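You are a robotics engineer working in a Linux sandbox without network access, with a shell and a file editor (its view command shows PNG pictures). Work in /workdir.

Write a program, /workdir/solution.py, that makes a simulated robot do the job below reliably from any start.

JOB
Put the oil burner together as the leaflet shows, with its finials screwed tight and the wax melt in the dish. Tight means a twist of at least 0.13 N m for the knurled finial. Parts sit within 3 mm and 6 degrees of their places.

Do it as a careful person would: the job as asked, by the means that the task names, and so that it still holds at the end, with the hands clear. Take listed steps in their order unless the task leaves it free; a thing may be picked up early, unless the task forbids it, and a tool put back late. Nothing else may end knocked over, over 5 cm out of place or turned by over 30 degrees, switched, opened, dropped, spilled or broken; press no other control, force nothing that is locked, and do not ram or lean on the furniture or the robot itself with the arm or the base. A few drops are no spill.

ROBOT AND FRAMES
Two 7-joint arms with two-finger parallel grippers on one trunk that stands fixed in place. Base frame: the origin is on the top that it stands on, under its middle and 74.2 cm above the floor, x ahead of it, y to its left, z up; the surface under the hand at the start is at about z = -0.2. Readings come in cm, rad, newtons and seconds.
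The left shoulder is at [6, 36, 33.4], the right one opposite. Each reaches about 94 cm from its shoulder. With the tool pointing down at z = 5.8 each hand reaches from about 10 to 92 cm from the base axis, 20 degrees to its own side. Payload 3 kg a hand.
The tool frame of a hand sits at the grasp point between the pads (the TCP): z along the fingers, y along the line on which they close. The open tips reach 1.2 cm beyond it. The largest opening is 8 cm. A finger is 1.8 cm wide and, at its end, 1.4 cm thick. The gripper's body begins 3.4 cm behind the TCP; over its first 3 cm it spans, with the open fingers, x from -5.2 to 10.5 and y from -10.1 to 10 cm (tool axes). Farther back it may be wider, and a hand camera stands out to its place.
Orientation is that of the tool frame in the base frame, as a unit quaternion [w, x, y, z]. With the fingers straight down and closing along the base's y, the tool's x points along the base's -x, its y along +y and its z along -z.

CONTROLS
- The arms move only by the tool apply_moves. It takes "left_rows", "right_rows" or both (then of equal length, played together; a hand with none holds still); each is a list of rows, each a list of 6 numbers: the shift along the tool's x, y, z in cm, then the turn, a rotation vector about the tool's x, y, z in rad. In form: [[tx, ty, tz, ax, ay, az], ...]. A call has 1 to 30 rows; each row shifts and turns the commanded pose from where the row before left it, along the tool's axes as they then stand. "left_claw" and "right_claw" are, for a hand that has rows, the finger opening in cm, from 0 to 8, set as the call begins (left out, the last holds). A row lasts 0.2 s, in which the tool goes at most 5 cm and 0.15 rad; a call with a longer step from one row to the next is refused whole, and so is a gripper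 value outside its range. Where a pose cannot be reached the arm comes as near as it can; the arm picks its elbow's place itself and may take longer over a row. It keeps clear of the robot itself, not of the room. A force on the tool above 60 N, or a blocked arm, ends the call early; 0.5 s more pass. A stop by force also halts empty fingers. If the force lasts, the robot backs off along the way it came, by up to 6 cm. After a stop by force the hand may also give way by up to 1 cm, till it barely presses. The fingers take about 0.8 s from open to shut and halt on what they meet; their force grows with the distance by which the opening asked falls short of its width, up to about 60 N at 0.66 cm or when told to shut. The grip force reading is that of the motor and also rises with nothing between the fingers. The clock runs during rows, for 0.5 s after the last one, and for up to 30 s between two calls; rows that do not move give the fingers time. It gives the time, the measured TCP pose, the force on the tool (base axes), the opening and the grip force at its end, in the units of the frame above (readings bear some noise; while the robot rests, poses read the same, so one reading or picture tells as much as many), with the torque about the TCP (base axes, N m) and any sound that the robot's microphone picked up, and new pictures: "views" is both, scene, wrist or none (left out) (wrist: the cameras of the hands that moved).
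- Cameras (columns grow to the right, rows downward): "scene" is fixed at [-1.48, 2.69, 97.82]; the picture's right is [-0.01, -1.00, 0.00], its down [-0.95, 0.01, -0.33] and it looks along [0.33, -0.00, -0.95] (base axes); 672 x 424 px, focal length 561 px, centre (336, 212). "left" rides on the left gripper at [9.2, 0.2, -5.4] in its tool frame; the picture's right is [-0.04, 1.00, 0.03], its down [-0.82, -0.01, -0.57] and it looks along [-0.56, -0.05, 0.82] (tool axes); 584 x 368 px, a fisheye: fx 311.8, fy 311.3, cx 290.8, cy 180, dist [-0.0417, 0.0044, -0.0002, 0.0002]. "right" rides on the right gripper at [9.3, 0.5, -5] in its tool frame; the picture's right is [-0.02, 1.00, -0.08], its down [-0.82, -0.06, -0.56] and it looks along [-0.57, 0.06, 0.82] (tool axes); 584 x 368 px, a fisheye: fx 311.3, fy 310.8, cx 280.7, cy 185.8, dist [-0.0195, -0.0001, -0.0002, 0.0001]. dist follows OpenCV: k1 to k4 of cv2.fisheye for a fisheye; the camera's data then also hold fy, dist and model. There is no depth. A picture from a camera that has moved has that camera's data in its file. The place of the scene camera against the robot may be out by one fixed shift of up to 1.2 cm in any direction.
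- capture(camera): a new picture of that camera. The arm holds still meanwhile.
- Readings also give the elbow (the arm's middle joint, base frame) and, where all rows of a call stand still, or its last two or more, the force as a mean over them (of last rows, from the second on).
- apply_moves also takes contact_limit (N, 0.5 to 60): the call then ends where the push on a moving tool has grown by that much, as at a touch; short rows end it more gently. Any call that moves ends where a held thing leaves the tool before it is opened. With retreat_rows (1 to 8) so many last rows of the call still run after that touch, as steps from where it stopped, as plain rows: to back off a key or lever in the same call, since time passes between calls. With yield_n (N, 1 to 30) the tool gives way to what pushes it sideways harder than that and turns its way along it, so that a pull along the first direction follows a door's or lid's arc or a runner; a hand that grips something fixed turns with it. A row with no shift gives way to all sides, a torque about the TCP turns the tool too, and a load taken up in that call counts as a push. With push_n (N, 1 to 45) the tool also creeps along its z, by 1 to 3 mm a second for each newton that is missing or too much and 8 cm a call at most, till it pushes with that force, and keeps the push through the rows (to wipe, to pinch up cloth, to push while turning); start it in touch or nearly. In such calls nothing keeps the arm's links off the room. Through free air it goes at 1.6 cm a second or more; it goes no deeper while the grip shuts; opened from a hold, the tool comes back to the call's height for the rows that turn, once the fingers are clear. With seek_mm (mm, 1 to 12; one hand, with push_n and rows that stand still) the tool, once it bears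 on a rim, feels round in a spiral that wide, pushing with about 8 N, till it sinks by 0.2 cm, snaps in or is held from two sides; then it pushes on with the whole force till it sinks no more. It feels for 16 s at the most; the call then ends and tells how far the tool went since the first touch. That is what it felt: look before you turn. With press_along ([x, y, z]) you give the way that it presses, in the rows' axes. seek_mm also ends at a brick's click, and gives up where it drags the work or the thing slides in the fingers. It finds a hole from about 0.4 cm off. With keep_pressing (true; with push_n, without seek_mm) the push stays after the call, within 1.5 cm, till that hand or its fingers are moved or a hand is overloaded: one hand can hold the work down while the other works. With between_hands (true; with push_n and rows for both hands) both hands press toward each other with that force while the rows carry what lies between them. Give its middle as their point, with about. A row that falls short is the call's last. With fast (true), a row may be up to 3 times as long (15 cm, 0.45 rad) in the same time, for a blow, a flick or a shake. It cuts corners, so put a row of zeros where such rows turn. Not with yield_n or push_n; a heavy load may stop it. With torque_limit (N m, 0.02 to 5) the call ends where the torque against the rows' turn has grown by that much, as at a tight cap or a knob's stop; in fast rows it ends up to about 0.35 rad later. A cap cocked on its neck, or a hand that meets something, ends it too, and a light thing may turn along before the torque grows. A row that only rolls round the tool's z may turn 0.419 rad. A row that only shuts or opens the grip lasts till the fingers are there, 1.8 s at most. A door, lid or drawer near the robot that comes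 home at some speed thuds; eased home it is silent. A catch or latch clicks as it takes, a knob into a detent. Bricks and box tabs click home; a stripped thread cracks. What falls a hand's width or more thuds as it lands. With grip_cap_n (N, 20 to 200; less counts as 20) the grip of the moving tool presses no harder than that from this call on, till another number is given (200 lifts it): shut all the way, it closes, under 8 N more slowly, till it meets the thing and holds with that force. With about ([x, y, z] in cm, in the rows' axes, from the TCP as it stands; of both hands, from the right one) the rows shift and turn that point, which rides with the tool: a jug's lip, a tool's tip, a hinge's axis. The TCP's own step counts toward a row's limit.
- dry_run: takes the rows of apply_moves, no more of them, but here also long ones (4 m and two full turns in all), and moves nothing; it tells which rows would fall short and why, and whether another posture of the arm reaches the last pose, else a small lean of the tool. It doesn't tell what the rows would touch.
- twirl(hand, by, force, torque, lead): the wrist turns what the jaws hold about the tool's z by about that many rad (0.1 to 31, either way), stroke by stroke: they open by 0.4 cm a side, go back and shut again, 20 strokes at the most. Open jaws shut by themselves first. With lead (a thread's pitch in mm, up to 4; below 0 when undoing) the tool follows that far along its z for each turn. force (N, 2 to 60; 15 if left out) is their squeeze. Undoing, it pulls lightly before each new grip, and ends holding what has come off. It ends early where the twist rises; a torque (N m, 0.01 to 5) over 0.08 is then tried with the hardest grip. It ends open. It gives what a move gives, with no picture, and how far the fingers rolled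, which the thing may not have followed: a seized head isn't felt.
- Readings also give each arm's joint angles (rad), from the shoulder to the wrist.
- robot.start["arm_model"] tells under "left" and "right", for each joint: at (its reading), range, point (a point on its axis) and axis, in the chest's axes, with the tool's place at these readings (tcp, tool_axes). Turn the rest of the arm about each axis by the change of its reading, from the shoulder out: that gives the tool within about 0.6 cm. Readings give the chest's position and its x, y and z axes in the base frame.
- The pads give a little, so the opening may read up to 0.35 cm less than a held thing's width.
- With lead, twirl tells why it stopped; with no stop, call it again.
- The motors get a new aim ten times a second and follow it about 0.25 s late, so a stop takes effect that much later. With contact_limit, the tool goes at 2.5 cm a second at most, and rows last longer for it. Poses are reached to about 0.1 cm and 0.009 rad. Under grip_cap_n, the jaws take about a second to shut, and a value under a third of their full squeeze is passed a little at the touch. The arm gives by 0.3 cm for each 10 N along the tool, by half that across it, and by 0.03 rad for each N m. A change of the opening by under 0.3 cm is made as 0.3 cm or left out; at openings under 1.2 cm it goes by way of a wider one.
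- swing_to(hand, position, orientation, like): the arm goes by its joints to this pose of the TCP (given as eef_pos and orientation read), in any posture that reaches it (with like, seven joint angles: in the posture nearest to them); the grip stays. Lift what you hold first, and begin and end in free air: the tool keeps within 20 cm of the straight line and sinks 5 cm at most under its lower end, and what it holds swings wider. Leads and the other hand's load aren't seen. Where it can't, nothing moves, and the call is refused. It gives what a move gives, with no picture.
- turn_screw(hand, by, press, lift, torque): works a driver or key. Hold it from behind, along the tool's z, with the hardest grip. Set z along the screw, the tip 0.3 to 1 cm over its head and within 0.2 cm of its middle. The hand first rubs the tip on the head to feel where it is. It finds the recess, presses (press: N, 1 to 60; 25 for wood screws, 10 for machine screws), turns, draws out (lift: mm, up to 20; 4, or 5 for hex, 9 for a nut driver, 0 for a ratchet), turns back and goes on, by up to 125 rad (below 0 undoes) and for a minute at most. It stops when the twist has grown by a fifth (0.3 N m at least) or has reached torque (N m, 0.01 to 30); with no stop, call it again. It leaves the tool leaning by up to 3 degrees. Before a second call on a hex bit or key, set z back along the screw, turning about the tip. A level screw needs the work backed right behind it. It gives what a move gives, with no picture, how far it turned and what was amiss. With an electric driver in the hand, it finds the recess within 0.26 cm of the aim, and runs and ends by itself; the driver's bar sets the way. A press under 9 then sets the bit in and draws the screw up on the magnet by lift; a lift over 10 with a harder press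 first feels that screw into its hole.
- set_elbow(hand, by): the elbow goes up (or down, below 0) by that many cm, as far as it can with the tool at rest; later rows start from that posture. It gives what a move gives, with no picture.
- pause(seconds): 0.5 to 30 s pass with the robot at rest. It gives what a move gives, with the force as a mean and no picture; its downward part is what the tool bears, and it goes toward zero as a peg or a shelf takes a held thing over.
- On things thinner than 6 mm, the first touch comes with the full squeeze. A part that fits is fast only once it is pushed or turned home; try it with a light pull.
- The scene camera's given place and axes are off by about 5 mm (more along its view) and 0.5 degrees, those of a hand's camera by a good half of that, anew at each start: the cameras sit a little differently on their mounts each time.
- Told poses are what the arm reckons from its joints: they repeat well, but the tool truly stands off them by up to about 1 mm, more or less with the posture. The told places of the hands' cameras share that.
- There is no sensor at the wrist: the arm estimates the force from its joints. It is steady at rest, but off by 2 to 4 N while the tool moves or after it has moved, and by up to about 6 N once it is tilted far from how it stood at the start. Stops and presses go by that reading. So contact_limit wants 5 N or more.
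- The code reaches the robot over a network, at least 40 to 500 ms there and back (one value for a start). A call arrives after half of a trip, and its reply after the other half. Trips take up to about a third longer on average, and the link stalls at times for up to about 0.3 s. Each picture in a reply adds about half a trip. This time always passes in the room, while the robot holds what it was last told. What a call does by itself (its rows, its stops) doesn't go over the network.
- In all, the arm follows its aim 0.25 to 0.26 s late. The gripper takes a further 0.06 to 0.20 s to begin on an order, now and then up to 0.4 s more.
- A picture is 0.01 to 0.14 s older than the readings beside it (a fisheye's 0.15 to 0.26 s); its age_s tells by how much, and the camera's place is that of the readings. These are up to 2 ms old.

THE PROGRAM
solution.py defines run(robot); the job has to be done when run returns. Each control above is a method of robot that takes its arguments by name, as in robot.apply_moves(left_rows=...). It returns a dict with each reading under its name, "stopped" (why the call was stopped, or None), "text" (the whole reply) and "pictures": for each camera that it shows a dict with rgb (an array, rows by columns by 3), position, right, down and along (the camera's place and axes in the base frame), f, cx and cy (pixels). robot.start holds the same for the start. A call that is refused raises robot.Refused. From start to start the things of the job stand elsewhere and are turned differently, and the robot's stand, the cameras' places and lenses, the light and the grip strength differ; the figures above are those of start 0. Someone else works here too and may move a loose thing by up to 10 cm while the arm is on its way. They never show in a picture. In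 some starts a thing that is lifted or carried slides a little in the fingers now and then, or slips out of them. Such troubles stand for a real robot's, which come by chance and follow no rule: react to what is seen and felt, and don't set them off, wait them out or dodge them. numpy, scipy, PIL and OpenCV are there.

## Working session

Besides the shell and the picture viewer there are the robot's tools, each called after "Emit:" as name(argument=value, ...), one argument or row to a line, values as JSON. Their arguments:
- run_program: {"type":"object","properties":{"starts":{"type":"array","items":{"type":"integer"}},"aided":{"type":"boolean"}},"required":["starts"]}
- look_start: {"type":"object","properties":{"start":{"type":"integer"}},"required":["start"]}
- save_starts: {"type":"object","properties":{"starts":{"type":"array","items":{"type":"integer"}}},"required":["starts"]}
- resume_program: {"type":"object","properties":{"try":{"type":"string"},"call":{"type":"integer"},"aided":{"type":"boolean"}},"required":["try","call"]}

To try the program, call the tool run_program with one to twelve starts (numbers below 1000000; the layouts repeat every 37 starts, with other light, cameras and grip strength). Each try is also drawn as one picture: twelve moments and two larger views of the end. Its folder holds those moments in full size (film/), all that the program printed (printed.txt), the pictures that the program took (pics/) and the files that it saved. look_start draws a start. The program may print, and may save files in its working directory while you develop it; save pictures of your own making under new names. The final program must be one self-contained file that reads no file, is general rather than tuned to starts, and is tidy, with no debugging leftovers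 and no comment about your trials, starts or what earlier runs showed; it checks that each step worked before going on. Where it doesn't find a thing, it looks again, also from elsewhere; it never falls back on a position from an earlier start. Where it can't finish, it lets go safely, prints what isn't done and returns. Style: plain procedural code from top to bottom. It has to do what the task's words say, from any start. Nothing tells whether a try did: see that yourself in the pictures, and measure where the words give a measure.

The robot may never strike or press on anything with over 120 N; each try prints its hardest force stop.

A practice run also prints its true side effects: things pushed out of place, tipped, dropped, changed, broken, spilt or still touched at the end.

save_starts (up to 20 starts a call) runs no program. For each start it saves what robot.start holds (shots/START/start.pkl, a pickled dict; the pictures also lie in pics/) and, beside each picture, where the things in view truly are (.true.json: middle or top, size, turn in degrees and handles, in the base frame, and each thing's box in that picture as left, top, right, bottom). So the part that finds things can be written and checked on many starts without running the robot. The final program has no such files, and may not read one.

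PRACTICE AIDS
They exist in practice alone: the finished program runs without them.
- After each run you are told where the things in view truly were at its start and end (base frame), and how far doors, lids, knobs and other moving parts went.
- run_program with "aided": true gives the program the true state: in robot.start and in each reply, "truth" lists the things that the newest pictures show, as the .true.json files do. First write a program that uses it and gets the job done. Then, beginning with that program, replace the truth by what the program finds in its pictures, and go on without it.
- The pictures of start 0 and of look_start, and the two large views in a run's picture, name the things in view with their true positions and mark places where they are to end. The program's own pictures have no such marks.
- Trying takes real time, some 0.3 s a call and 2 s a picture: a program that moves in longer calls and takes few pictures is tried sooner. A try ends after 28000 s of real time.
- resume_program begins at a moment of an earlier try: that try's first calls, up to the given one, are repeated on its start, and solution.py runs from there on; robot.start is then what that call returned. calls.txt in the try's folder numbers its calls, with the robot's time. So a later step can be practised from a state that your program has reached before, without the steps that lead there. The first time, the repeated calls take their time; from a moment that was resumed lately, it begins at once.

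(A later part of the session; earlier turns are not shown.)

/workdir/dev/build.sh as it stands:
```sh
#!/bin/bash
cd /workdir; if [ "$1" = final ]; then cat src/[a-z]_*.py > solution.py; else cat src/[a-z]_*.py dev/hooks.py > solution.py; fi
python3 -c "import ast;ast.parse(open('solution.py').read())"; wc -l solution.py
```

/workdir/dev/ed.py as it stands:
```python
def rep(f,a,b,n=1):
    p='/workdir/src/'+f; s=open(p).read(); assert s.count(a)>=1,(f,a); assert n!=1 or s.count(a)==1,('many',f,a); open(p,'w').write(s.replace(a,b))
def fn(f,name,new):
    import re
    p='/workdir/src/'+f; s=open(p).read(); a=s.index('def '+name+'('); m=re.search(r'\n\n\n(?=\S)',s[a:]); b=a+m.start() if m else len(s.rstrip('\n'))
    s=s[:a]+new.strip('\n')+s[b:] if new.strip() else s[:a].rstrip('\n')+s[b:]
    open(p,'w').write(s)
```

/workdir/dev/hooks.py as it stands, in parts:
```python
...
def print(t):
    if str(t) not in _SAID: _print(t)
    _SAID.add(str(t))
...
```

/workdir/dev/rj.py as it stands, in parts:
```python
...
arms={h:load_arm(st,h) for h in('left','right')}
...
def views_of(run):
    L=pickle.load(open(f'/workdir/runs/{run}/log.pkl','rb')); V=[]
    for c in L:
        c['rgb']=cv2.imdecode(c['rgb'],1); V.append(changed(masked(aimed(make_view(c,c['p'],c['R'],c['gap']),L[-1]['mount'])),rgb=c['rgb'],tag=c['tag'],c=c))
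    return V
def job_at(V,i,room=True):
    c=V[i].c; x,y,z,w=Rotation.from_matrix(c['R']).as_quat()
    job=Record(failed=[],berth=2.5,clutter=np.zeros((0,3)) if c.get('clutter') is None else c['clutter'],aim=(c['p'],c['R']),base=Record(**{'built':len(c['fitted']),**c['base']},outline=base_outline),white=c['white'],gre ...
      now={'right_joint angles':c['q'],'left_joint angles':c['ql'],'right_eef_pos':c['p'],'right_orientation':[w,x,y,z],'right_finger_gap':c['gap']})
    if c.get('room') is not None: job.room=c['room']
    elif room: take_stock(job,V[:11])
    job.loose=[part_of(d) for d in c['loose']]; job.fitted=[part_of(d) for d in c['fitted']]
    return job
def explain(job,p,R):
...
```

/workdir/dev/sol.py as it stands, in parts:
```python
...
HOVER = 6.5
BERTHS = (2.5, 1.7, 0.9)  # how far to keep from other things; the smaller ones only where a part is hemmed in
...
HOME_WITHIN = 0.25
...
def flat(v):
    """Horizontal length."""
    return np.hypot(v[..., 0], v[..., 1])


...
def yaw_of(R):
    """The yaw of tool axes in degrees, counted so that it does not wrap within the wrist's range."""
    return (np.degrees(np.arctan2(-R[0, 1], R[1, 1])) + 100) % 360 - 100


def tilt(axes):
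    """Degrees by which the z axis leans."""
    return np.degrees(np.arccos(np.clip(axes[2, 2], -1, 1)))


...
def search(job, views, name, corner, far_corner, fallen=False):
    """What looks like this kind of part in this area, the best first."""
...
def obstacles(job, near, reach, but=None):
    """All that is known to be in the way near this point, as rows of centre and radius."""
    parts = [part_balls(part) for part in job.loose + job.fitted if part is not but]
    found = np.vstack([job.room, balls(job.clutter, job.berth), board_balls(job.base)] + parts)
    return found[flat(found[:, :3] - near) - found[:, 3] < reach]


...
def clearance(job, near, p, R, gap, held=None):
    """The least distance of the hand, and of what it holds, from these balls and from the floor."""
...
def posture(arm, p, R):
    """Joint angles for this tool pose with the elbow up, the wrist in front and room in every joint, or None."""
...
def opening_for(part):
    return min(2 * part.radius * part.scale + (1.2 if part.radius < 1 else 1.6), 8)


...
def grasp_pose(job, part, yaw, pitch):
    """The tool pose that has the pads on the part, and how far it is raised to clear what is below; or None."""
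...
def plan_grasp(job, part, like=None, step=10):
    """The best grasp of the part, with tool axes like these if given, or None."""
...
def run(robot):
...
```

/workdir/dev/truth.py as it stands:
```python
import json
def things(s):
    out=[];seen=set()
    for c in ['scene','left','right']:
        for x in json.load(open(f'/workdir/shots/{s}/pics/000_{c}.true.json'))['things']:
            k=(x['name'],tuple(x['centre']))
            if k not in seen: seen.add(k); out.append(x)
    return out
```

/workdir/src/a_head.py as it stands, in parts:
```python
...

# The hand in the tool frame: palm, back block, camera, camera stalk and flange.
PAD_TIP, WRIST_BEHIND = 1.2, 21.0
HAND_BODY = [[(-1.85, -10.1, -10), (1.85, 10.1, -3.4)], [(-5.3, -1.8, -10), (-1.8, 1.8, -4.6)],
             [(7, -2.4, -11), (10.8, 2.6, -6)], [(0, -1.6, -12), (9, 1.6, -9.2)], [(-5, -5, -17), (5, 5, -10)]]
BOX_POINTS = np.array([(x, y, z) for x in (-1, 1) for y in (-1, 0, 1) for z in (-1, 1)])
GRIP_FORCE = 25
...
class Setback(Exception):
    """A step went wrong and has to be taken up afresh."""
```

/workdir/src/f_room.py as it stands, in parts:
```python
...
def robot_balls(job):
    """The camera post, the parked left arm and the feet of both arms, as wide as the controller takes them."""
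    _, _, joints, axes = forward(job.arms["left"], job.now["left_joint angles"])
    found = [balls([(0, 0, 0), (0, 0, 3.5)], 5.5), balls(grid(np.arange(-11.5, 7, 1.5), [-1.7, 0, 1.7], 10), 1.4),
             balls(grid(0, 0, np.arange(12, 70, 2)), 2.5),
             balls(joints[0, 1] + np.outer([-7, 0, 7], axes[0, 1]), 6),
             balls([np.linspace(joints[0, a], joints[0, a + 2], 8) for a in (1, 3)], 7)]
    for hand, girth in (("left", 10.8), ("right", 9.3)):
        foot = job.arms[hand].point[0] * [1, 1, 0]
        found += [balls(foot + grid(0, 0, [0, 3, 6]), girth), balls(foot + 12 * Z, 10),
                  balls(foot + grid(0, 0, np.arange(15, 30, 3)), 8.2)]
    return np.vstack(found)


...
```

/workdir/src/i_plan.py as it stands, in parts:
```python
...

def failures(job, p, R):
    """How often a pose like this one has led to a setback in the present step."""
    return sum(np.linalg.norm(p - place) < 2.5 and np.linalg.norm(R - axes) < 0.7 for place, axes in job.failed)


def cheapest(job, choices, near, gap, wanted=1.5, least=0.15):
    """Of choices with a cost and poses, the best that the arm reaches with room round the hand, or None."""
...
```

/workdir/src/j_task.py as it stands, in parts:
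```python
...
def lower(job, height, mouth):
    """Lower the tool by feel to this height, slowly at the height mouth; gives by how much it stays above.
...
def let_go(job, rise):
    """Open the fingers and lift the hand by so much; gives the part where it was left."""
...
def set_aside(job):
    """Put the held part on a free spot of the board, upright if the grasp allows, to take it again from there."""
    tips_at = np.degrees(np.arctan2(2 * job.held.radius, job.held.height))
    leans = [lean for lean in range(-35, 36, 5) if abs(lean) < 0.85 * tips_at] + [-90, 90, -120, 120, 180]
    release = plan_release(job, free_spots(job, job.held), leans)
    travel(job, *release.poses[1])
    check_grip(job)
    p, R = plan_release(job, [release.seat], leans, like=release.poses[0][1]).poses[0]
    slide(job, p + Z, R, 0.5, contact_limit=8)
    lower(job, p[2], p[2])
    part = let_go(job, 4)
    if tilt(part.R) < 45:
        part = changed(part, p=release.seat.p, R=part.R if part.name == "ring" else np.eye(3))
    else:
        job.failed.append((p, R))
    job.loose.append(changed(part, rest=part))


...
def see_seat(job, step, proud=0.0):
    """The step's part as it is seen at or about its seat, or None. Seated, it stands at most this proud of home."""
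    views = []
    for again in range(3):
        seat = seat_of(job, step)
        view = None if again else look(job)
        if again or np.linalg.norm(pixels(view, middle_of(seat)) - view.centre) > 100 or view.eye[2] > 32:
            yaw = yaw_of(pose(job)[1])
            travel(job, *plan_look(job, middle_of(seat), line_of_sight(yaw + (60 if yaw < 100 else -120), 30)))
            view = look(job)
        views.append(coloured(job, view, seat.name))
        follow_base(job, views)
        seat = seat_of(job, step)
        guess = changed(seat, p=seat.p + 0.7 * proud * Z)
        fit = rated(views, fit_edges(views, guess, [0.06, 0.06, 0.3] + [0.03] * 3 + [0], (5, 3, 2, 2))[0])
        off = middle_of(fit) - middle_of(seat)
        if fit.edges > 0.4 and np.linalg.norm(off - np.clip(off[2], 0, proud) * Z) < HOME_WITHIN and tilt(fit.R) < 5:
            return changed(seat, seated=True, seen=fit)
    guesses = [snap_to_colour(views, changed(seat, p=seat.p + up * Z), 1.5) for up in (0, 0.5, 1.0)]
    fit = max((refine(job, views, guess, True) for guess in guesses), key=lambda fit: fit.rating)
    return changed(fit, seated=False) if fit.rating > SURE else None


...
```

View /tmp/a.png

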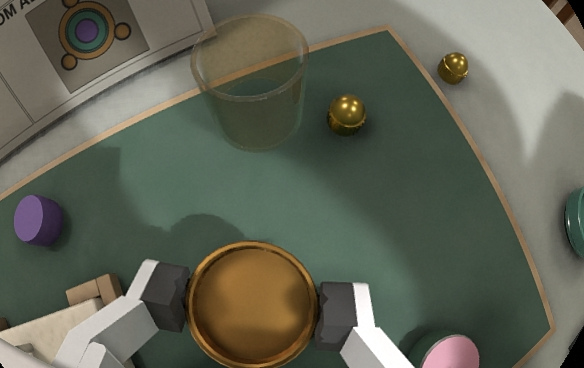

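```bash
cd /workdir/dev; cat t12.py | cut -c1-260; cat > x.py <<'E'
from rj import *
V=views_of('026_start35'); job=job_at(V,33); part=[p for p in job.loose if p.name=='shield'][0]
near=obstacles(job,part.p,40,but=part); foot=flat(near[:,:3]-arms['right'].point[0])<1
print([(q.name,q.p) for q in job.loose if flat(q.p-part.p)<20])
for yaw in range(0,360,10):
  row=[]
  for pitch in range(-70,71,10):
    g=grasp_pose(job,part,yaw,pitch)
    if g is None: continue
    p,R,l=g; q=posture(arms['right'],p,R)
    if q is None: continue
    c=clearance(job,near[foot],p,R,opening_for(part)); c2=clearance(job,near[~foot],p,R,opening_for(part))
    if c>-.5 and c2>0: row.append(f"{pitch}:{c:.1f}/{c2:.1f}/q4={q[3]:.2f},q7={q[6]:.1f}{'' if posture(arms['right'],p-HOVER*R[:,2],R) is not None else 'X'}")
  if row: print(yaw,*row)
print(arms['right'].range.T)
E
python3 x.py | cut -c1-250
```

```text
# planner on true layouts
from t11 import *
from truth import things
import os
def truejob(s):
    Ts=things(s); K={}
    for t in Ts: K.setdefault(kind(t['name']),[]).append(t)
    l=K['leaflet'][0]; z0=l['foot_top_z'][0]; b=([t for t in Ts if 'board' in t['name']]+[None])[0]
    if b is not None: R=spin(Z,np.radians((b['yaw']+45)%90-45)); P=np.r_[b['centre'][:2],z0+2.35]-R@[BOARD_AHEAD,0,0]
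    else:
        c=np.array(min(K['column'],key=lambda t:t['centre'][1])['centre']); R=spin(Z,np.radians((l['yaw']+45)%90-45)); P=np.r_[c[:2],z0+2.35]-R@[-3.8,13,0]
    base=Record(p=P,R=R,scale=1.,built=0)
    if s in CAL: base=getjob(s).base
    job=Record(base=base,arms=arms,now={k:v for k,v in st.items() if k!='pictures'},fitted=[],held=None,eye=np.array([9.3,.5,-5]),loose=[])
    job.now['left_joint angles']=LEFT_PARK; job.failed=[]
    l=K['leaflet'][0]; Rl=spin(Z,np.radians((l['yaw']+45)%90-45))
    job.leaflet=Record(p=np.r_[l['centre'][:2],z0]-9.65*Rl[:,0],R=Rl@spin(Y,LEAFLET_LEAN),scale=1.)
    for k in KINDS:
        for t in K.get(k,[]):
            p=on_floor(job,np.array(t['centre'],float))
            if k=='ring': job.loose.append(make_part(k,p+Z,spin(Z,np.random.rand()*6),1.))
            else: job.loose.append(make_part(k,p,np.eye(3),1.))
    ground=on_floor(job,grid(np.arange(9,70,1.5),np.arange(-66,62,1.5),0)); cells=ground+np.arange(0,30,1.5)[:,None]*Z; filled=np.zeros(cells.shape[:3],bool)
    for k,ts in K.items():
        for o in ts:
            if k in KINDS or k in('base','leaflet') or o is b or 'size' not in o: continue
            filled|=(np.abs((cells-o['centre'])@spin(Z,np.radians(o.get('yaw') or 0)))<np.array(o['size'])/2+[0,0,8]).all(-1)
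    filled|=cells[...,1]<-float(os.environ.get("WALL",56))
    job.cf=cells,filled; pass
    job.room=np.vstack([robot_balls(job),leaflet_balls(job.leaflet)]); job.clutter=clutter_surface(cells,filled,job.loose); job.berth=2.5
    return job
if __name__=='__main__':
  for s in map(int,sys.argv[1:]):
    try: job=truejob(s)
    except Exception as e: print(s,'skip',e); continue
    o=f'{s} n{len(job.loose)}:'
    for step in STEPS:
        if not any(p.name==step[0] for p in job.loose): continue
        p=easiest(job,step[0]); g=plan_grasp(job,p)
        if g is None: print(s,'NONE',p.name,p.p); why(job,p)
        job.loose=[q for q in job.loose if q is not p]
        if g is not None:
            h=job.held=in_hand(p,*g.poses[0])
            if not g.direct or g.room<.5: o+=f' | {p.name}{p.p[:2].round()} r{g.room:.1f} p{np.degrees(np.arctan2(h.R[0,2],-h.R[2,2])):.0f}'
            try:
                if not g.direct:
                    r=plan_release(job,free_spots(job,h),(-20,-10,0,10,20)); q=make_part(p.name,r.seat.p,np.eye(3),1.); g=plan_grasp(job,q); o+=f'->{q.p[:2].round()}'+('' if g and g.direct else ' BAD')
                    job.held=in_hand(q,*g.poses[0])
                r=plan_release(job,[seat_of(job,step)])
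                if r.room<.3: o+=f' [rel {p.name} {r.room:.2f}]'
            except Setback as e: o+=f' !!{e}'
        job.held=None; job.fitted.append(seat_of(job,step))
    print(o,flush=True)
[('finial', array([ 37.27, -35.22,  -0.76])), ('finial', array([ 22.88, -35.12,  -0.76])), ('shield', array([ 18.42, -37.3 ,  -0.76]))]
10 50:0.8/0.1/q4=2.94,q7=0.0
20 50:0.5/0.6/q4=2.95,q7=0.0 60:0.9/0.5/q4=2.82,q7=0.0 70:1.1/0.5/q4=2.70,q7=0.0
30 50:-0.0/1.9/q4=2.96,q7=0.0 60:0.1/1.7/q4=2.84,q7=0.0 70:0.3/0.7/q4=2.72,q7=0.0
40 70:-0.4/0.9/q4=2.75,q7=0.0
180 -40:1.5/0.4/q4=3.01,q7=-2.7
190 -50:0.4/0.1/q4=2.94,q7=-3.2 -40:1.2/0.5/q4=3.01,q7=-2.7
200 -50:0.4/0.4/q4=2.95,q7=-3.2 -40:0.7/0.8/q4=3.01,q7=-2.7
210 -40:-0.1/1.7/q4=3.01,q7=-2.7
[[-2.86 -1.73 -2.86  0.1  -2.86 -0.58 -3.65]
 [ 2.86  1.73  2.86  3.04  2.86  3.12  2.08]]
```

```bash
cd /workdir/dev; cat > x.py <<'E'
from rj import *
for run,i in(('026_start35',33),('026_start36',21)):
 V=views_of(run); job=job_at(V,i); part=[p for p in job.loose if p.name=='shield'][0]
 print([(q.name,q.p) for q in job.loose if flat(q.p-part.p)<20])
 g=plan_grasp(job,part); print(g.poses[0][0],yaw_of(g.poses[0][1]),tilt(-g.poses[0][1]),g.room,g.cost); job.now['right_finger_gap']=opening_for(part); explain(job,*g.poses[-1])
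 job.loose=[part]
 near=obstacles(job,part.p,40,but=part); foot=flat(near[:,:3]-arms['right'].point[0])<1
 for yaw in range(-90,270,10):
  row=[]
  for pitch in range(-70,71,10):
    g=grasp_pose(job,part,yaw,pitch)
    if g is None: continue
    p,R,l=g; q=posture(arms['right'],p,R)
    if q is None: continue
    c=min(clearance(job,near[foot],p-b*R[:,2],R,opening_for(part)) for b in(0,3,6.5)); c2=min(clearance(job,near[~foot],p-b*R[:,2],R,opening_for(part)) for b in(0,3,6.5))
    if c>-.5 and c2>0: row.append(f"{pitch}:{c:.1f}/{c2:.1f}/q4={q[3]:.2f},q7={q[6]:.1f}{'' if posture(arms['right'],p-HOVER*R[:,2],R) is not None else 'X'}")
  if row: print(yaw,*row)
E
python3 x.py | cut -c1-250; grep -h 'dry_run' ../runs/026_start35/trace.txt | head -3 | cut -c1-300
```

```text
[('finial', array([ 37.27, -35.22,  -0.76])), ('finial', array([ 22.88, -35.12,  -0.76])), ('shield', array([ 18.42, -37.3 ,  -0.76]))]
[ 18.68 -37.2    4.08] 20.006809015872534 50.000000000000014 0.4611515506730104 9.69668002926129
from [ 23.29 -35.47   8.25] [-0.13  0.09  0.28  2.84 -0.19  1.08 -0.02] to [ 23.36 -35.5    8.26] [ 0.11  0.09  0.05  2.84 -0.17  1.08 -0.04] 0.5776101799209208 0.5243086766507368
0 0.52 0 1 [ 23.36 -35.5    8.26] 6.3
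16 0.52 8 11 [ 24.72 -35.    11.35] 6.09
21 0.52 9 11 [ 24.48 -35.09  10.81] 5.9
27 0.52 9 11 [ 25.   -34.9   12.01] 5.69
35 0.52 10 11 [ 23.36 -35.5    8.26] 5.47
42 0.52 10 11 [ 23.36 -35.5    8.26] 5.26
20 50:0.5/0.5/q4=2.95,q7=0.0 60:0.9/0.5/q4=2.82,q7=0.0 70:1.1/0.5/q4=2.70,q7=0.0
30 50:-0.0/1.9/q4=2.96,q7=0.0 60:0.1/1.9/q4=2.84,q7=0.0 70:0.3/1.3/q4=2.72,q7=0.0
40 70:-0.4/1.3/q4=2.75,q7=0.0
200 -50:0.4/0.4/q4=2.95,q7=-3.2 -40:0.7/0.5/q4=3.01,q7=-2.7
210 -40:-0.1/1.7/q4=3.01,q7=-2.7
[('finial', array([ 23.93, -31.08,   0.49])), ('shield', array([ 16.5 , -43.76,  -0.33]))]Traceback (most recent call last):
  File "/workdir/dev/x.py", line 5, in <module>
    g=plan_grasp(job,part); print(g.poses[0][0],yaw_of(g.poses[0][1]),tilt(-g.poses[0][1]),g.room,g.cost); job.now['right_finger_gap']=opening_for(part); explain(job,*g.poses[-1])
                                  ^^^^^^^
AttributeError: 'NoneType' object has no attribute 'poses'
```

```bash
cd /workdir/dev; cat > x.py <<'E'
from rj import *
for run,i in(('026_start35',33),('026_start36',22)):
 V=views_of(run); job=job_at(V,i); part=[p for p in job.loose if p.name=='shield'][0]
 T={t['name']+str(np.round(t['centre'])):t for v in V[:i] for t in v.c['truth'] if t['centre'][1]<-38}
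 for t in T.values(): print(t)
 cl=job.clutter[flat(job.clutter-part.p)<16]; print(len(cl),cl.min(0),cl.max(0)); print(np.unique(cl[:,:2],axis=0).tolist())
 for job.berth in BERTHS:
  g=plan_grasp(job,part)
  if g: print(job.berth,g.poses[0][0],yaw_of(g.poses[0][1]),tilt(-g.poses[0][1]),g.room,g.cost); job.now['right_finger_gap']=opening_for(part); run[-1]=='6' and explain(job,*g.poses[-1])
 near=obstacles(job,part.p,40,but=part); foot=flat(near[:,:3]-arms['right'].point[0])<1
 for yaw in range(-90,270,10):
  row=[]
  for pitch in range(-70,71,10):
    g=grasp_pose(job,part,yaw,pitch)
    if g is None: continue
    p,R,l=g; q=posture(arms['right'],p,R)
    if q is None: continue
    c=min(clearance(job,near[foot],p-b*R[:,2],R,opening_for(part)) for b in(0,3,6.5)); c2=min(clearance(job,near[~foot],p-b*R[:,2],R,opening_for(part)) for b in(0,3,6.5))
    if c>-.5 and c2>0: row.append(f"{pitch}:{c:.1f}/{c2:.1f}/q4={q[3]:.2f},q7={q[6]:.1f}{'' if posture(arms['right'],p-HOVER*R[:,2],R) is not None else 'X'}")
  if row: print(yaw,*row)
 cv2.imwrite(f'/tmp/a{run[-1]}.png',np.hstack([V[2].rgb,V[i].rgb])[...,::-1])
cv2.imwrite('/tmp/a.png',np.vstack([cv2.imread(f'/tmp/a{k}.png') for k in'56']))
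E
python3 x.py | cut -c1-500
```

```text
{'name': 'laundry detergent', 'centre': [55.2, -45.1, 13.6], 'size': [16.5, 9.2, 28.6], 'yaw': -13.0, 'tilt': 0, 'foot_top_z': [-0.7, 27.9], 'handles': [[61.7, -46.6, 15.5]]}
{'name': 'cleanser dispenser', 'centre': [31.3, -50.7, 8.2], 'size': [7.8, 8.9, 17.8], 'yaw': -15.0, 'tilt': 0, 'foot_top_z': [-0.7, 17.1]}
{'name': 'deodorant can', 'centre': [9.7, -51.6, 7.5], 'size': [4.8, 4.8, 16.6], 'yaw': 131.0, 'tilt': 0, 'foot_top_z': [-0.7, 15.8]}
135 [  9.   -52.5   -0.76] [ 31.5  -46.5   21.74]
[[9.0, -49.5], [10.5, -51.0], [10.5, -49.5], [12.0, -51.0], [12.0, -49.5], [12.0, -48.0], [13.5, -52.5], [13.5, -51.0], [13.5, -49.5], [13.5, -48.0], [15.0, -51.0], [15.0, -49.5], [15.0, -48.0], [16.5, -51.0], [16.5, -49.5], [16.5, -48.0], [28.5, -49.5], [30.0, -48.0], [31.5, -46.5]]
2.5 [ 18.68 -37.2    4.08] 20.006809015872534 50.000000000000014 0.4611515506730104 9.69668002926129
1.7 [ 18.8  -37.16   4.02] 20.006809015872534 59.99999999999999 0.9155851597063158 9.375911288406721
0.9 [ 18.8  -37.16   4.02] 20.006809015872534 59.99999999999999 0.9155851597063158 9.375911288406721
10 50:0.8/0.3/q4=2.94,q7=0.0 60:1.7/0.3/q4=2.81,q7=0.0 70:1.3/0.3/q4=2.69,q7=0.0
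20 50:0.5/2.1/q4=2.95,q7=0.0 60:0.9/1.7/q4=2.82,q7=0.0 70:1.1/0.8/q4=2.70,q7=0.0
30 50:-0.0/2.8/q4=2.96,q7=0.0 60:0.1/1.7/q4=2.84,q7=0.0 70:0.3/0.7/q4=2.72,q7=0.0
40 70:-0.4/0.9/q4=2.75,q7=0.0
170 -40:1.5/0.2/q4=3.01,q7=-2.6
190 -50:0.4/0.3/q4=2.94,q7=-3.2 -40:1.2/0.3/q4=3.01,q7=-2.7
200 -50:0.4/0.4/q4=2.95,q7=-3.2 -40:0.7/2.1/q4=3.01,q7=-2.7
210 -40:-0.1/1.7/q4=3.01,q7=-2.7
{'name': 'glass wind shield', 'centre': [16.6, -43.6, 2.3], 'size': [4.9, 4.9, 5.1], 'yaw': 163.0, 'tilt': 0, 'foot_top_z': [-0.3, 4.8]}
{'name': 'wash powder box', 'centre': [42.5, -54.3, 8.2], 'size': [12.0, 7.0, 17.0], 'yaw': -56.0, 'tilt': 0, 'foot_top_z': [-0.3, 16.7]}Traceback (most recent call last):
  File "/workdir/dev/x.py", line 6, in <module>
    cl=job.clutter[flat(job.clutter-part.p)<16]; print(len(cl),cl.min(0),cl.max(0)); print(np.unique(cl[:,:2],axis=0).tolist())
                                                               ~~~~~~^^^
    return umr_minimum(a, axis, None, out, keepdims, initial, where)
ValueError: zero-size array to reduction operation minimum which has no identity
```

View /tmp/a.png

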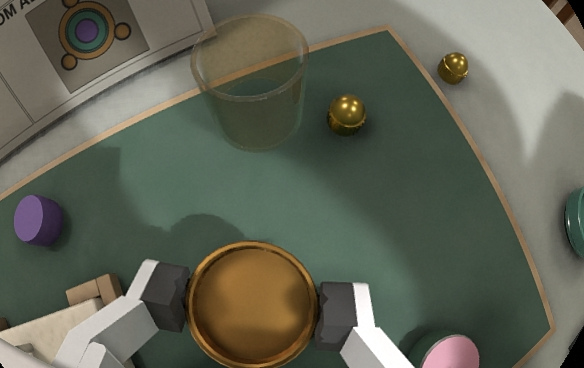

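```bash
cd /workdir/dev; sed -i 's/^ cl=job.clutter.*$/ pass/' x.py; python3 x.py | cut -c1-300 | tail -n +15
```

```text
{'name': 'glass wind shield', 'centre': [16.6, -43.6, 2.3], 'size': [4.9, 4.9, 5.1], 'yaw': 163.0, 'tilt': 0, 'foot_top_z': [-0.3, 4.8]}
{'name': 'wash powder box', 'centre': [42.5, -54.3, 8.2], 'size': [12.0, 7.0, 17.0], 'yaw': -56.0, 'tilt': 0, 'foot_top_z': [-0.3, 16.7]}
2.5 [ 16.66 -43.63   4.41] 135.00562829863568 38.92766403558227 0.4028644651353126 13.756099787343068
from [ 22.91 -39.83   8.21] [ 0.04  0.06  0.04  2.9  -0.4   1.04 -0.09] to [ 19.55 -46.51   9.47] [-0.75 -0.11  0.05  2.97  0.07  0.96 -3.12] 3.7555225957668554 1.7231882912355196
0 -0.41 11 20 [ 20.7  -43.77   8.91] -4.04
16 -1.97 13 30 [ 24.16 -42.71  15.88] -3.74
21 -1.72 16 30 [ 25.34 -44.53  20.92] 0.32
27 -2.01 16 30 [ 27.57 -45.34  26.86] -0.07
35 1.19 15 30 [ 31.09 -44.98  34.86] -0.53
42 1.29 28 30 [ 21.18 -48.14  15.97] -0.74
1.7 [ 16.68 -43.62   4.41] 140.0047624960804 38.9347519081241 0.9036452638322787 10.902646164577305
from [ 22.91 -39.83   8.21] [ 0.04  0.06  0.04  2.9  -0.4   1.04 -0.09] to [ 19.81 -46.23   9.47] [-0.6  -0.11 -0.06  2.97  0.02  0.96 -3.12] 3.8249270057986706 2.8824712253149043
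0 0.06 13 21 [ 20.66 -44.17   9.01] -3.23
16 -1.27 15 31 [ 23.98 -43.33  15.89] -2.88
21 -1.33 18 31 [ 25.19 -45.04  20.91] -0.15
27 -0.03 17 31 [ 27.75 -45.02  26.89] -0.5
35 1.12 27 31 [ 23.97 -49.7   24.79] -1.04
42 1.27 28 31 [ 23.34 -49.18  22.48] -1.29
0.9 [ 16.68 -43.62   4.41] 140.0047624960804 38.9347519081241 1.5 9.835729250528289
from [ 22.91 -39.83   8.21] [ 0.04  0.06  0.04  2.9  -0.4   1.04 -0.09] to [ 19.81 -46.23   9.47] [-0.6  -0.11 -0.06  2.97  0.02  0.96 -3.12] 3.8249270057986706 3.6824712253149046
0 0.86 13 21 [ 20.66 -44.17   9.01] -2.43
16 -0.47 15 31 [ 23.98 -43.33  15.89] -2.08
21 -0.53 18 31 [ 25.19 -45.04  20.91] 0.65
27 0.77 17 31 [ 27.75 -45.02  26.89] 0.3
35 1.92 27 31 [ 23.97 -49.7   24.79] -0.24
42 2.07 28 31 [ 23.34 -49.18  22.48] -0.49
-50 50:1.2/0.7/q4=2.94,q7=0.0
-40 50:1.5/0.8/q4=2.93,q7=0.0 60:2.5/0.7/q4=2.81,q7=0.0
-20 50:1.2/0.1/q4=2.94,q7=0.0
0 50:0.5/0.7/q4=2.96,q7=0.1 60:0.7/0.0/q4=2.84,q7=0.0
10 50:-0.1/3.1/q4=2.97,q7=0.1 60:0.0/2.4/q4=2.86,q7=0.0 70:0.1/1.2/q4=2.75,q7=0.0
20 70:-0.4/1.2/q4=2.77,q7=0.1
130 -50:0.5/0.5/q4=2.94,q7=-3.1
140 -50:0.5/0.5/q4=2.93,q7=-3.1 -40:1.9/2.6/q4=3.01,q7=-2.6
150 -40:1.9/1.9/q4=3.01,q7=-2.6
160 -50:0.5/0.1/q4=2.94,q7=-3.1 -40:1.6/1.8/q4=3.01,q7=-2.7
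170 -40:1.2/1.8/q4=3.00,q7=-2.7
180 -50:0.4/0.4/q4=2.96,q7=-3.1 -40:0.4/2.5/q4=3.00,q7=-2.7
190 -50:-0.1/0.4/q4=2.97,q7=-3.1
```

View /tmp/a.png

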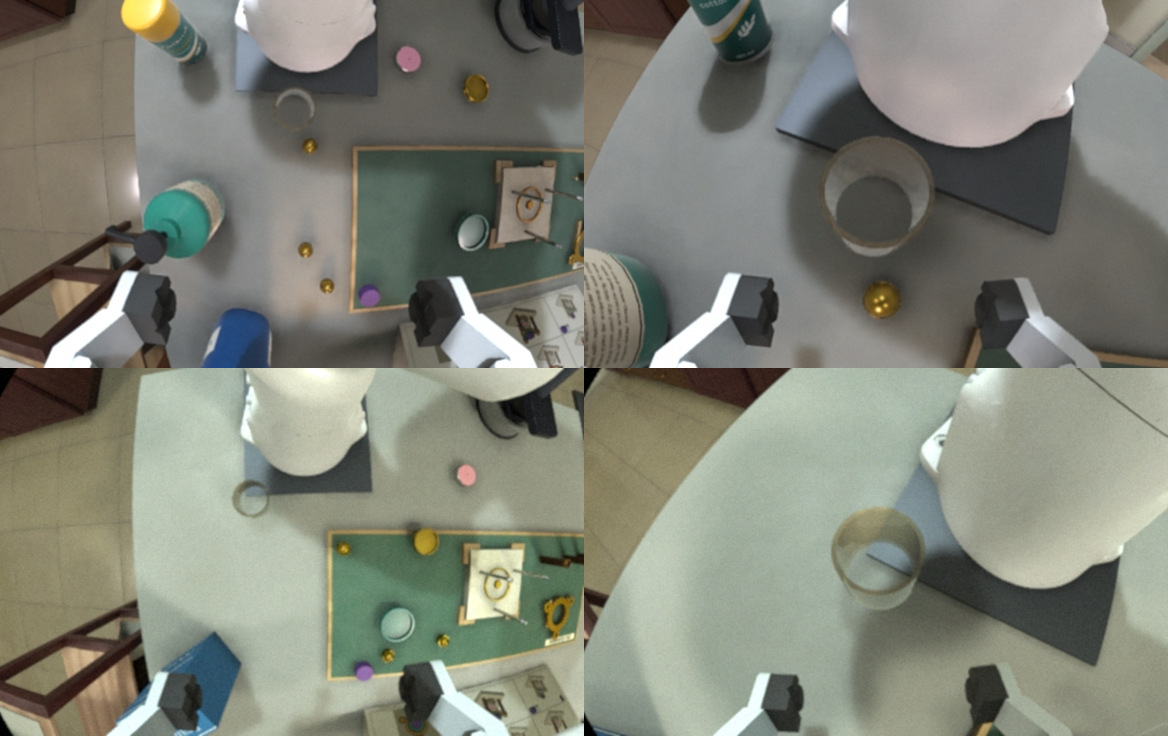

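```bash
cd /workdir/dev; cat > x.py <<'E'
from rj import *
from truth import things
V=views_of('026_start36'); job=job_at(V,22)
H={}
for x,y,z in job.clutter: H[x,y]=max(H.get((x,y),0),z)
for y in np.arange(-43.5,-67,-1.5): print(f'{y:6}',''.join(f'{H[x,y]:3.0f}' if (x,y) in H else '  .' for x in np.arange(9,56,1.5)))
out=[]
for s in range(37):
    for t in things(s):
        d=np.hypot(t['centre'][0]-6,t['centre'][1]+36)
        if d<18 and any(k in t['name'] for k in('cup','light','shield','dish','melt','finial')): out.append((round(d,1),s,t['name'],t['centre'][:2]))
for o in sorted(out): print(o)
E
python3 x.py | cut -c1-200
```

```text
 -43.5   .  .  .  .  .  .  .  .  .  .  .  .  .  .  .  .  .  .  .  .  .  .  .  .  .  .  .  .  .  .  .  .
 -45.0   .  .  .  .  .  .  .  .  .  .  .  .  .  .  .  .  .  .  .  .  .  .  .  .  .  .  .  .  .  .  .  .
 -46.5   .  .  .  .  .  .  .  .  .  .  .  .  .  .  .  .  .  .  .  .  .  .  .  .  .  .  .  .  .  .  .  .
 -48.0   .  .  .  .  .  .  .  .  .  .  .  .  .  .  .  .  .  .  .  .  . 27 27 10 10 10  .  .  .  .  .  .
 -49.5   .  .  .  .  .  .  .  .  .  .  .  .  .  .  .  .  .  .  .  . 27 27 27 27 10 10  .  .  .  .  .  .
 -51.0   .  .  .  .  .  .  .  .  .  .  .  .  .  .  .  .  .  .  . 16 27 27 27 27 27 10  .  .  .  .  .  .
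 -52.5   .  .  .  .  .  .  .  .  .  .  .  .  .  .  .  .  .  .  . 16 27 27 27 27 27 10 10  .  .  .  .  .
 -54.0   .  .  .  .  .  .  .  .  .  .  .  .  .  .  .  .  .  .  .  . 27 27 27 27 27 27 10  .  .  .  .  .
 -55.5   .  .  .  .  .  .  .  .  .  .  .  .  .  .  .  .  .  .  .  . 27 27 27 27 27 27 10  .  .  .  .  .
 -57.0   .  .  .  .  .  .  .  .  .  .  .  .  .  .  .  .  .  .  .  .  . 27 27 27 27 27 27  .  .  .  .  .
 -58.5   .  .  .  .  .  .  .  .  .  .  .  .  .  .  .  .  .  .  .  .  .  . 27 27 27 27 27 10  .  .  .  .
 -60.0   .  .  .  .  .  .  .  .  .  .  .  .  .  .  .  .  .  .  .  .  .  . 27 27 27 27 27 10  .  .  .  .
 -61.5   .  .  .  .  .  .  .  .  .  .  .  .  .  .  .  .  .  .  .  .  .  . 25 25 25 25 25  .  .  .  .  .
 -63.0   .  .  .  .  .  .  .  .  .  .  .  .  .  .  .  .  .  .  .  .  .  . 25 25 25 25 25 24  .  .  .  .
 -64.5  19 19 19 21 21 21 22 22 22 22 22 22 22 22  .  .  .  .  .  .  .  .  . 24 24 24 24 24  .  .  .  .
 -66.0  19 19 19 21 21 21 22 22 22 22 22 22 22 22  .  .  .  .  .  .  .  .  . 22 22 22 22 22  .  .  .  .
(np.float64(12.5), 18, 'knurled finial', [18.4, -34.3])
(np.float64(12.5), 35, 'glass wind shield', [18.4, -37.3])
(np.float64(12.9), 29, 'ceramic dish', [18.3, -32.0])
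(np.float64(13.0), 36, 'glass wind shield', [16.6, -43.6])
(np.float64(13.7), 14, 'glass wind shield', [11.5, -23.5])
(np.float64(13.8), 4, 'ceramic dish', [19.4, -32.5])
(np.float64(14.0), 33, 'knurled finial', [19.9, -37.4])
(np.float64(14.5), 26, 'ceramic dish', [11.5, -22.6])
(np.float64(14.6), 0, 'knurled finial', [9.0, -21.7])
(np.float64(14.7), 5, 'ceramic dish', [20.4, -38.9])
(np.float64(14.7), 22, 'knurled finial', [20.7, -35.5])
(np.float64(14.8), 35, 'pink tea light', [10.4, -21.9])
(np.float64(14.9), 15, 'ceramic dish', [16.7, -46.4])
(np.float64(15.1), 27, 'knurled finial', [10.7, -21.6])
(np.float64(15.3), 30, 'glass wind shield', [16.9, -25.2])
(np.float64(15.7), 1, 'ceramic dish', [17.7, -46.5])
(np.float64(15.8), 6, 'lavender wax melt', [18.6, -26.4])
(np.float64(15.9), 8, 'knurled finial', [16.1, -23.7])
(np.float64(16.1), 25, 'knurled finial', [16.6, -23.9])
(np.float64(16.5), 8, 'knurled finial', [21.0, -29.1])
(np.float64(16.9), 2, 'knurled finial', [21.1, -28.3])
(np.float64(16.9), 35, 'knurled finial', [22.9, -35.1])
(np.float64(17.2), 13, 'ceramic dish', [22.9, -33.0])
(np.float64(17.4), 23, 'lavender wax melt', [22.5, -30.6])
(np.float64(17.5), 32, 'lavender wax melt', [15.1, -21.1])
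(np.float64(17.8), 3, 'knurled finial', [21.8, -27.8])
```

```bash
cd /workdir/dev; cat > x.py <<'E'
from ed import *
fn('i_plan.py','failures','''
def failures(job, p, R):
    """How much this pose is like those that have led to a setback in the present step."""
    return sum(max(2 - 1.6 * np.linalg.norm(R - axes), 0)
               for place, axes in job.failed if np.linalg.norm(p - place) < 2.5)
''')
rep('j_task.py','for job.berth in BERTHS:','for job.berth in BERTHS[min(len(job.failed) // 2, 2):]:')
rep('f_room.py','("right", 9.3)','("right", 9.9)')
rep('a_head.py','''# The hand in the tool frame: palm, back block, camera, camera stalk and flange.''','''# The hand in the tool frame: palm, back block, camera, camera stalk, the palm's root and the flange.''')
rep('a_head.py','''[(0, -1.6, -12), (9, 1.6, -9.2)], [(-5, -5, -17), (5, 5, -10)]]''','''[(0, -1.6, -12), (9, 1.6, -9.2)],
             [(-2.9, -8, -11.8), (2.9, 8, -8.5)], [(-5, -5, -17), (5, 5, -10)]]''')
rep('j_task.py','''    lower(job, p[2], p[2])
    part = let_go(job, 4)''','''    if lower(job, p[2], p[2]) > 1:
        raise Setback(f"the hand met something before the {job.held.name} was down")
    part = let_go(job, 4)''')
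E
python3 x.py; export OMP_NUM_THREADS=1; (WALL=64 python3 t12.py $(seq 0 2 36) > /tmp/o1 2>&1 & sleep 2; WALL=64 python3 t12.py $(seq 1 2 36) > /tmp/o2 2>&1; wait); sort -n /tmp/o1 /tmp/o2 | cut -c1-230 | head -70
```

```text
0 n12: | finial[  9. -22.] r1.4 p-30->[ 43. -12.]
1 n12: | cup[  8. -16.] r1.5 p30->[39. -8.] | tea light[ 23. -30.] r0.2 p30->[39. -8.] | dish[ 18. -46.] r1.5 p-30->[ 39. -24.]
2 n12: | tea light[ 18. -22.] r1.5 p30->[ 40. -18.] | finial[ 21. -28.] r1.5 p40->[ 41. -18.]
3 n12: | finial[ 22. -28.] r1.5 p30->[ 44. -18.] | melt[ 54. -18.] r1.4 p-30->[39. -7.]
4 n12: | ring[34. 26.] r0.5 p0 | finial[ 52. -14.] r0.2 p-20 | dish[ 19. -32.] r1.3 p50->[39. -9.]
5 n12: | tea light[ 13. -18.] r1.5 p30->[ 44. -27.] | dish[ 20. -39.] r1.3 p50->[ 39. -21.]
6 n12: | ring[40. 27.] r0.4 p0 | melt[ 19. -26.] r1.5 p40->[35. -7.]
7 n12: | cup[10.  0.] r0.9 p-30->[ 35. -14.] | ring[37. 27.] r0.3 p0
8 n12: | finial[ 16. -24.] r1.5 p40->[ 38. -20.] | finial[ 21. -29.] r1.5 p40->[ 38. -20.]
9 n12: | cup[ 15. -19.] r1.5 p30->[ 41. -26.] | finial[ 24. -40.] r1.5 p30->[ 44. -10.]
10 n12: | cup[15.  7.] r1.5 p0->[37.  4.] | tea light[ 20. -18.] r1.5 p20->[ 38. -14.] | melt[ 24. -35.] r1.5 p30->[38. -8.]
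11 n12: | shield[ 21. -17.] r1.5 p20->[41. -6.] | ring[42. 28.] r0.2 p0
12 n12: | cup[ 15. -15.] r1.5 p20->[ 32. -12.] | melt[ 24. -34.] r1.5 p30->[41. -9.]
13 n12: | cup[ 8. -4.] r1.0 p50->[ 31. -10.] | finial[ 14. -20.] r1.5 p30->[41. -9.] | dish[ 23. -33.] r1.5 p40->[ 42. -14.]
14 n12: | shield[ 12. -24.] r1.5 p50->[24. -4.]
15 n12: | cup[ 27. -28.] r1.5 p20->[42. -8.] | tea light[ 14. -20.] r1.5 p30->[42. -8.] | dish[ 17. -46.] r1.3 p50->[ 41. -33.]
16 n11:
17 n12: | ring[36. 34.] r0.5 p0 | finial[ 18. -22.] r1.5 p30->[35. -2.]
18 n12: | ring[36. 24.] r0.4 p0 | finial[ 18. -34.] r0.4 p-35->[ 36. -10.] | dish[ 21. -22.] r1.5 p30->[ 35. -12.]
19 n12: | ring[38. 10.] r0.2 p0 | dish[ 24. -46.] r1.5 p20->[ 41. -21.]
20 n12: | ring[36. 29.] r0.4 p0
21 n12: | tea light[ 19. -20.] r1.5 p40->[ 37. -20.]
22 n12: | ring[38. 15.] r0.5 p0 | finial[ 21. -36.] r1.4 p-30->[ 47. -27.]
23 n12: | tea light[10. -2.] r0.8 p-30->[28. -6.] | melt[ 22. -31.] r1.5 p40->[37. -6.]
24 n12: | tea light[ 21. -25.] r1.5 p30->[ 43. -18.]
25 n12: | tea light[10.  3.] r0.5 p-30->[36. -5.] | shield[ 13. -17.] r1.5 p30->[27. -5.] | finial[ 17. -24.] r0.9 p40->[33. -6.] | melt[ 26. -26.] r1.5 p20->[39. -6.]
26 n12: | dish[ 12. -23.] r1.3 p50->[ 36. -14.]
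27 n12: | ring[36. 22.] r0.2 p0 | finial[ 11. -22.] r0.9 p40->[ 37. -10.]
28 n12: | cup[12.  3.] r0.3 p-10 | tea light[ 18. -19.] r1.5 p20->[ 36. -14.]
29 n12: | dish[ 18. -32.] r1.0 p50->[ 32. -10.]
30 n12: | shield[ 17. -25.] r1.5 p40->[ 31. -13.]
31 n11: | shield[ 28. -38.] r1.5 p30->[ 42. -19.]
32 n12: | ring[35. 34.] r0.2 p0 | melt[ 15. -21.] r1.2 p30->[38. -5.]
33 n12: | tea light[ 28. -31.] r1.5 p20->[ 42. -34.] | ring[40. 12.] r0.4 p0 | finial[ 20. -37.] r0.6 p-30->[ 43. -32.]
34 n12: | finial[ 52. -20.] r1.2 p-30->[ 40. -17.]
35 skip 'leaflet'
36 n12: | shield[ 17. -44.] r1.5 p50->[ 28. -19.] | ring[40. 14.] r0.3 p0 | finial[ 24. -31.] r1.5 p30->[ 43. -14.]
```

```bash
cd /workdir/dev; cat > x.py <<'E'
import glob,re,numpy as np,collections
D=collections.defaultdict(list)
for f in glob.glob('../runs/02[456]_*/log.txt'):
    for l in open(f):
        m=re.search(r"SEAT #\d+ \(True.*'([a-z ]+)\[.* c(-?[\d.]+) e(-?[\d.]+)",l)
        if m: D[m[1]].append((float(m[2]),float(m[3])))
for k,v in D.items():
    v=np.array(v); r=(v[:,0]+2*v[:,1])/3; print(k,len(v),'c',np.sort(v[:,0])[:4],np.median(v[:,0]),'e',np.sort(v[:,1])[:4],np.median(v[:,1]),'r',np.sort(r)[:4].round(2))
E
python3 x.py
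./build.sh
```

```text
cup 36 c [0.57 0.64 0.65 0.65] 0.67 e [0.53 0.57 0.59 0.59] 0.64 r [0.54 0.6  0.61 0.62]
tea light 36 c [0.45 0.47 0.47 0.48] 0.515 e [0.6  0.61 0.62 0.62] 0.68 r [0.56 0.56 0.58 0.58]
shield 34 c [-0.23 -0.15 -0.15 -0.14] -0.065 e [0.52 0.54 0.54 0.54] 0.585 r [0.31 0.33 0.35 0.35]
column 101 c [0.09 0.19 0.21 0.24] 0.48 e [0.58 0.59 0.59 0.6 ] 0.68 r [0.47 0.47 0.5  0.51]
ring 33 c [0.43 0.56 0.56 0.56] 0.61 e [0.68 0.69 0.7  0.7 ] 0.74 r [0.64 0.65 0.66 0.66]
finial 194 c [0.11 0.2  0.2  0.21] 0.48 e [0.4  0.42 0.42 0.42] 0.67 r [0.35 0.35 0.36 0.37]
dish 30 c [0.09 0.33 0.35 0.38] 0.5 e [0.44 0.73 0.77 0.77] 0.81 r [0.32 0.62 0.65 0.66]
melt 29 c [0.8  0.81 0.84 0.84] 0.88 e [0.81 0.82 0.84 0.84] 0.89 r [0.81 0.83 0.85 0.85]
1696 solution.py
```

```bash
cd /workdir/dev; cat > x.py <<'E'
from ed import *
rep('j_task.py','''        if fit.edges > 0.4 and np.linalg.norm(off - np.clip(off[2], 0, proud) * Z) < HOME_WITHIN and tilt(fit.R) < 5:
''','''        is_plain = fit.edges > (0.4 if seat.name == "finial" else 0.48)
        if is_plain and np.linalg.norm(off - np.clip(off[2], 0, proud) * Z) < HOME_WITHIN and tilt(fit.R) < 5:
''')
E
python3 x.py; ./build.sh
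```

```text
1697 solution.py
```

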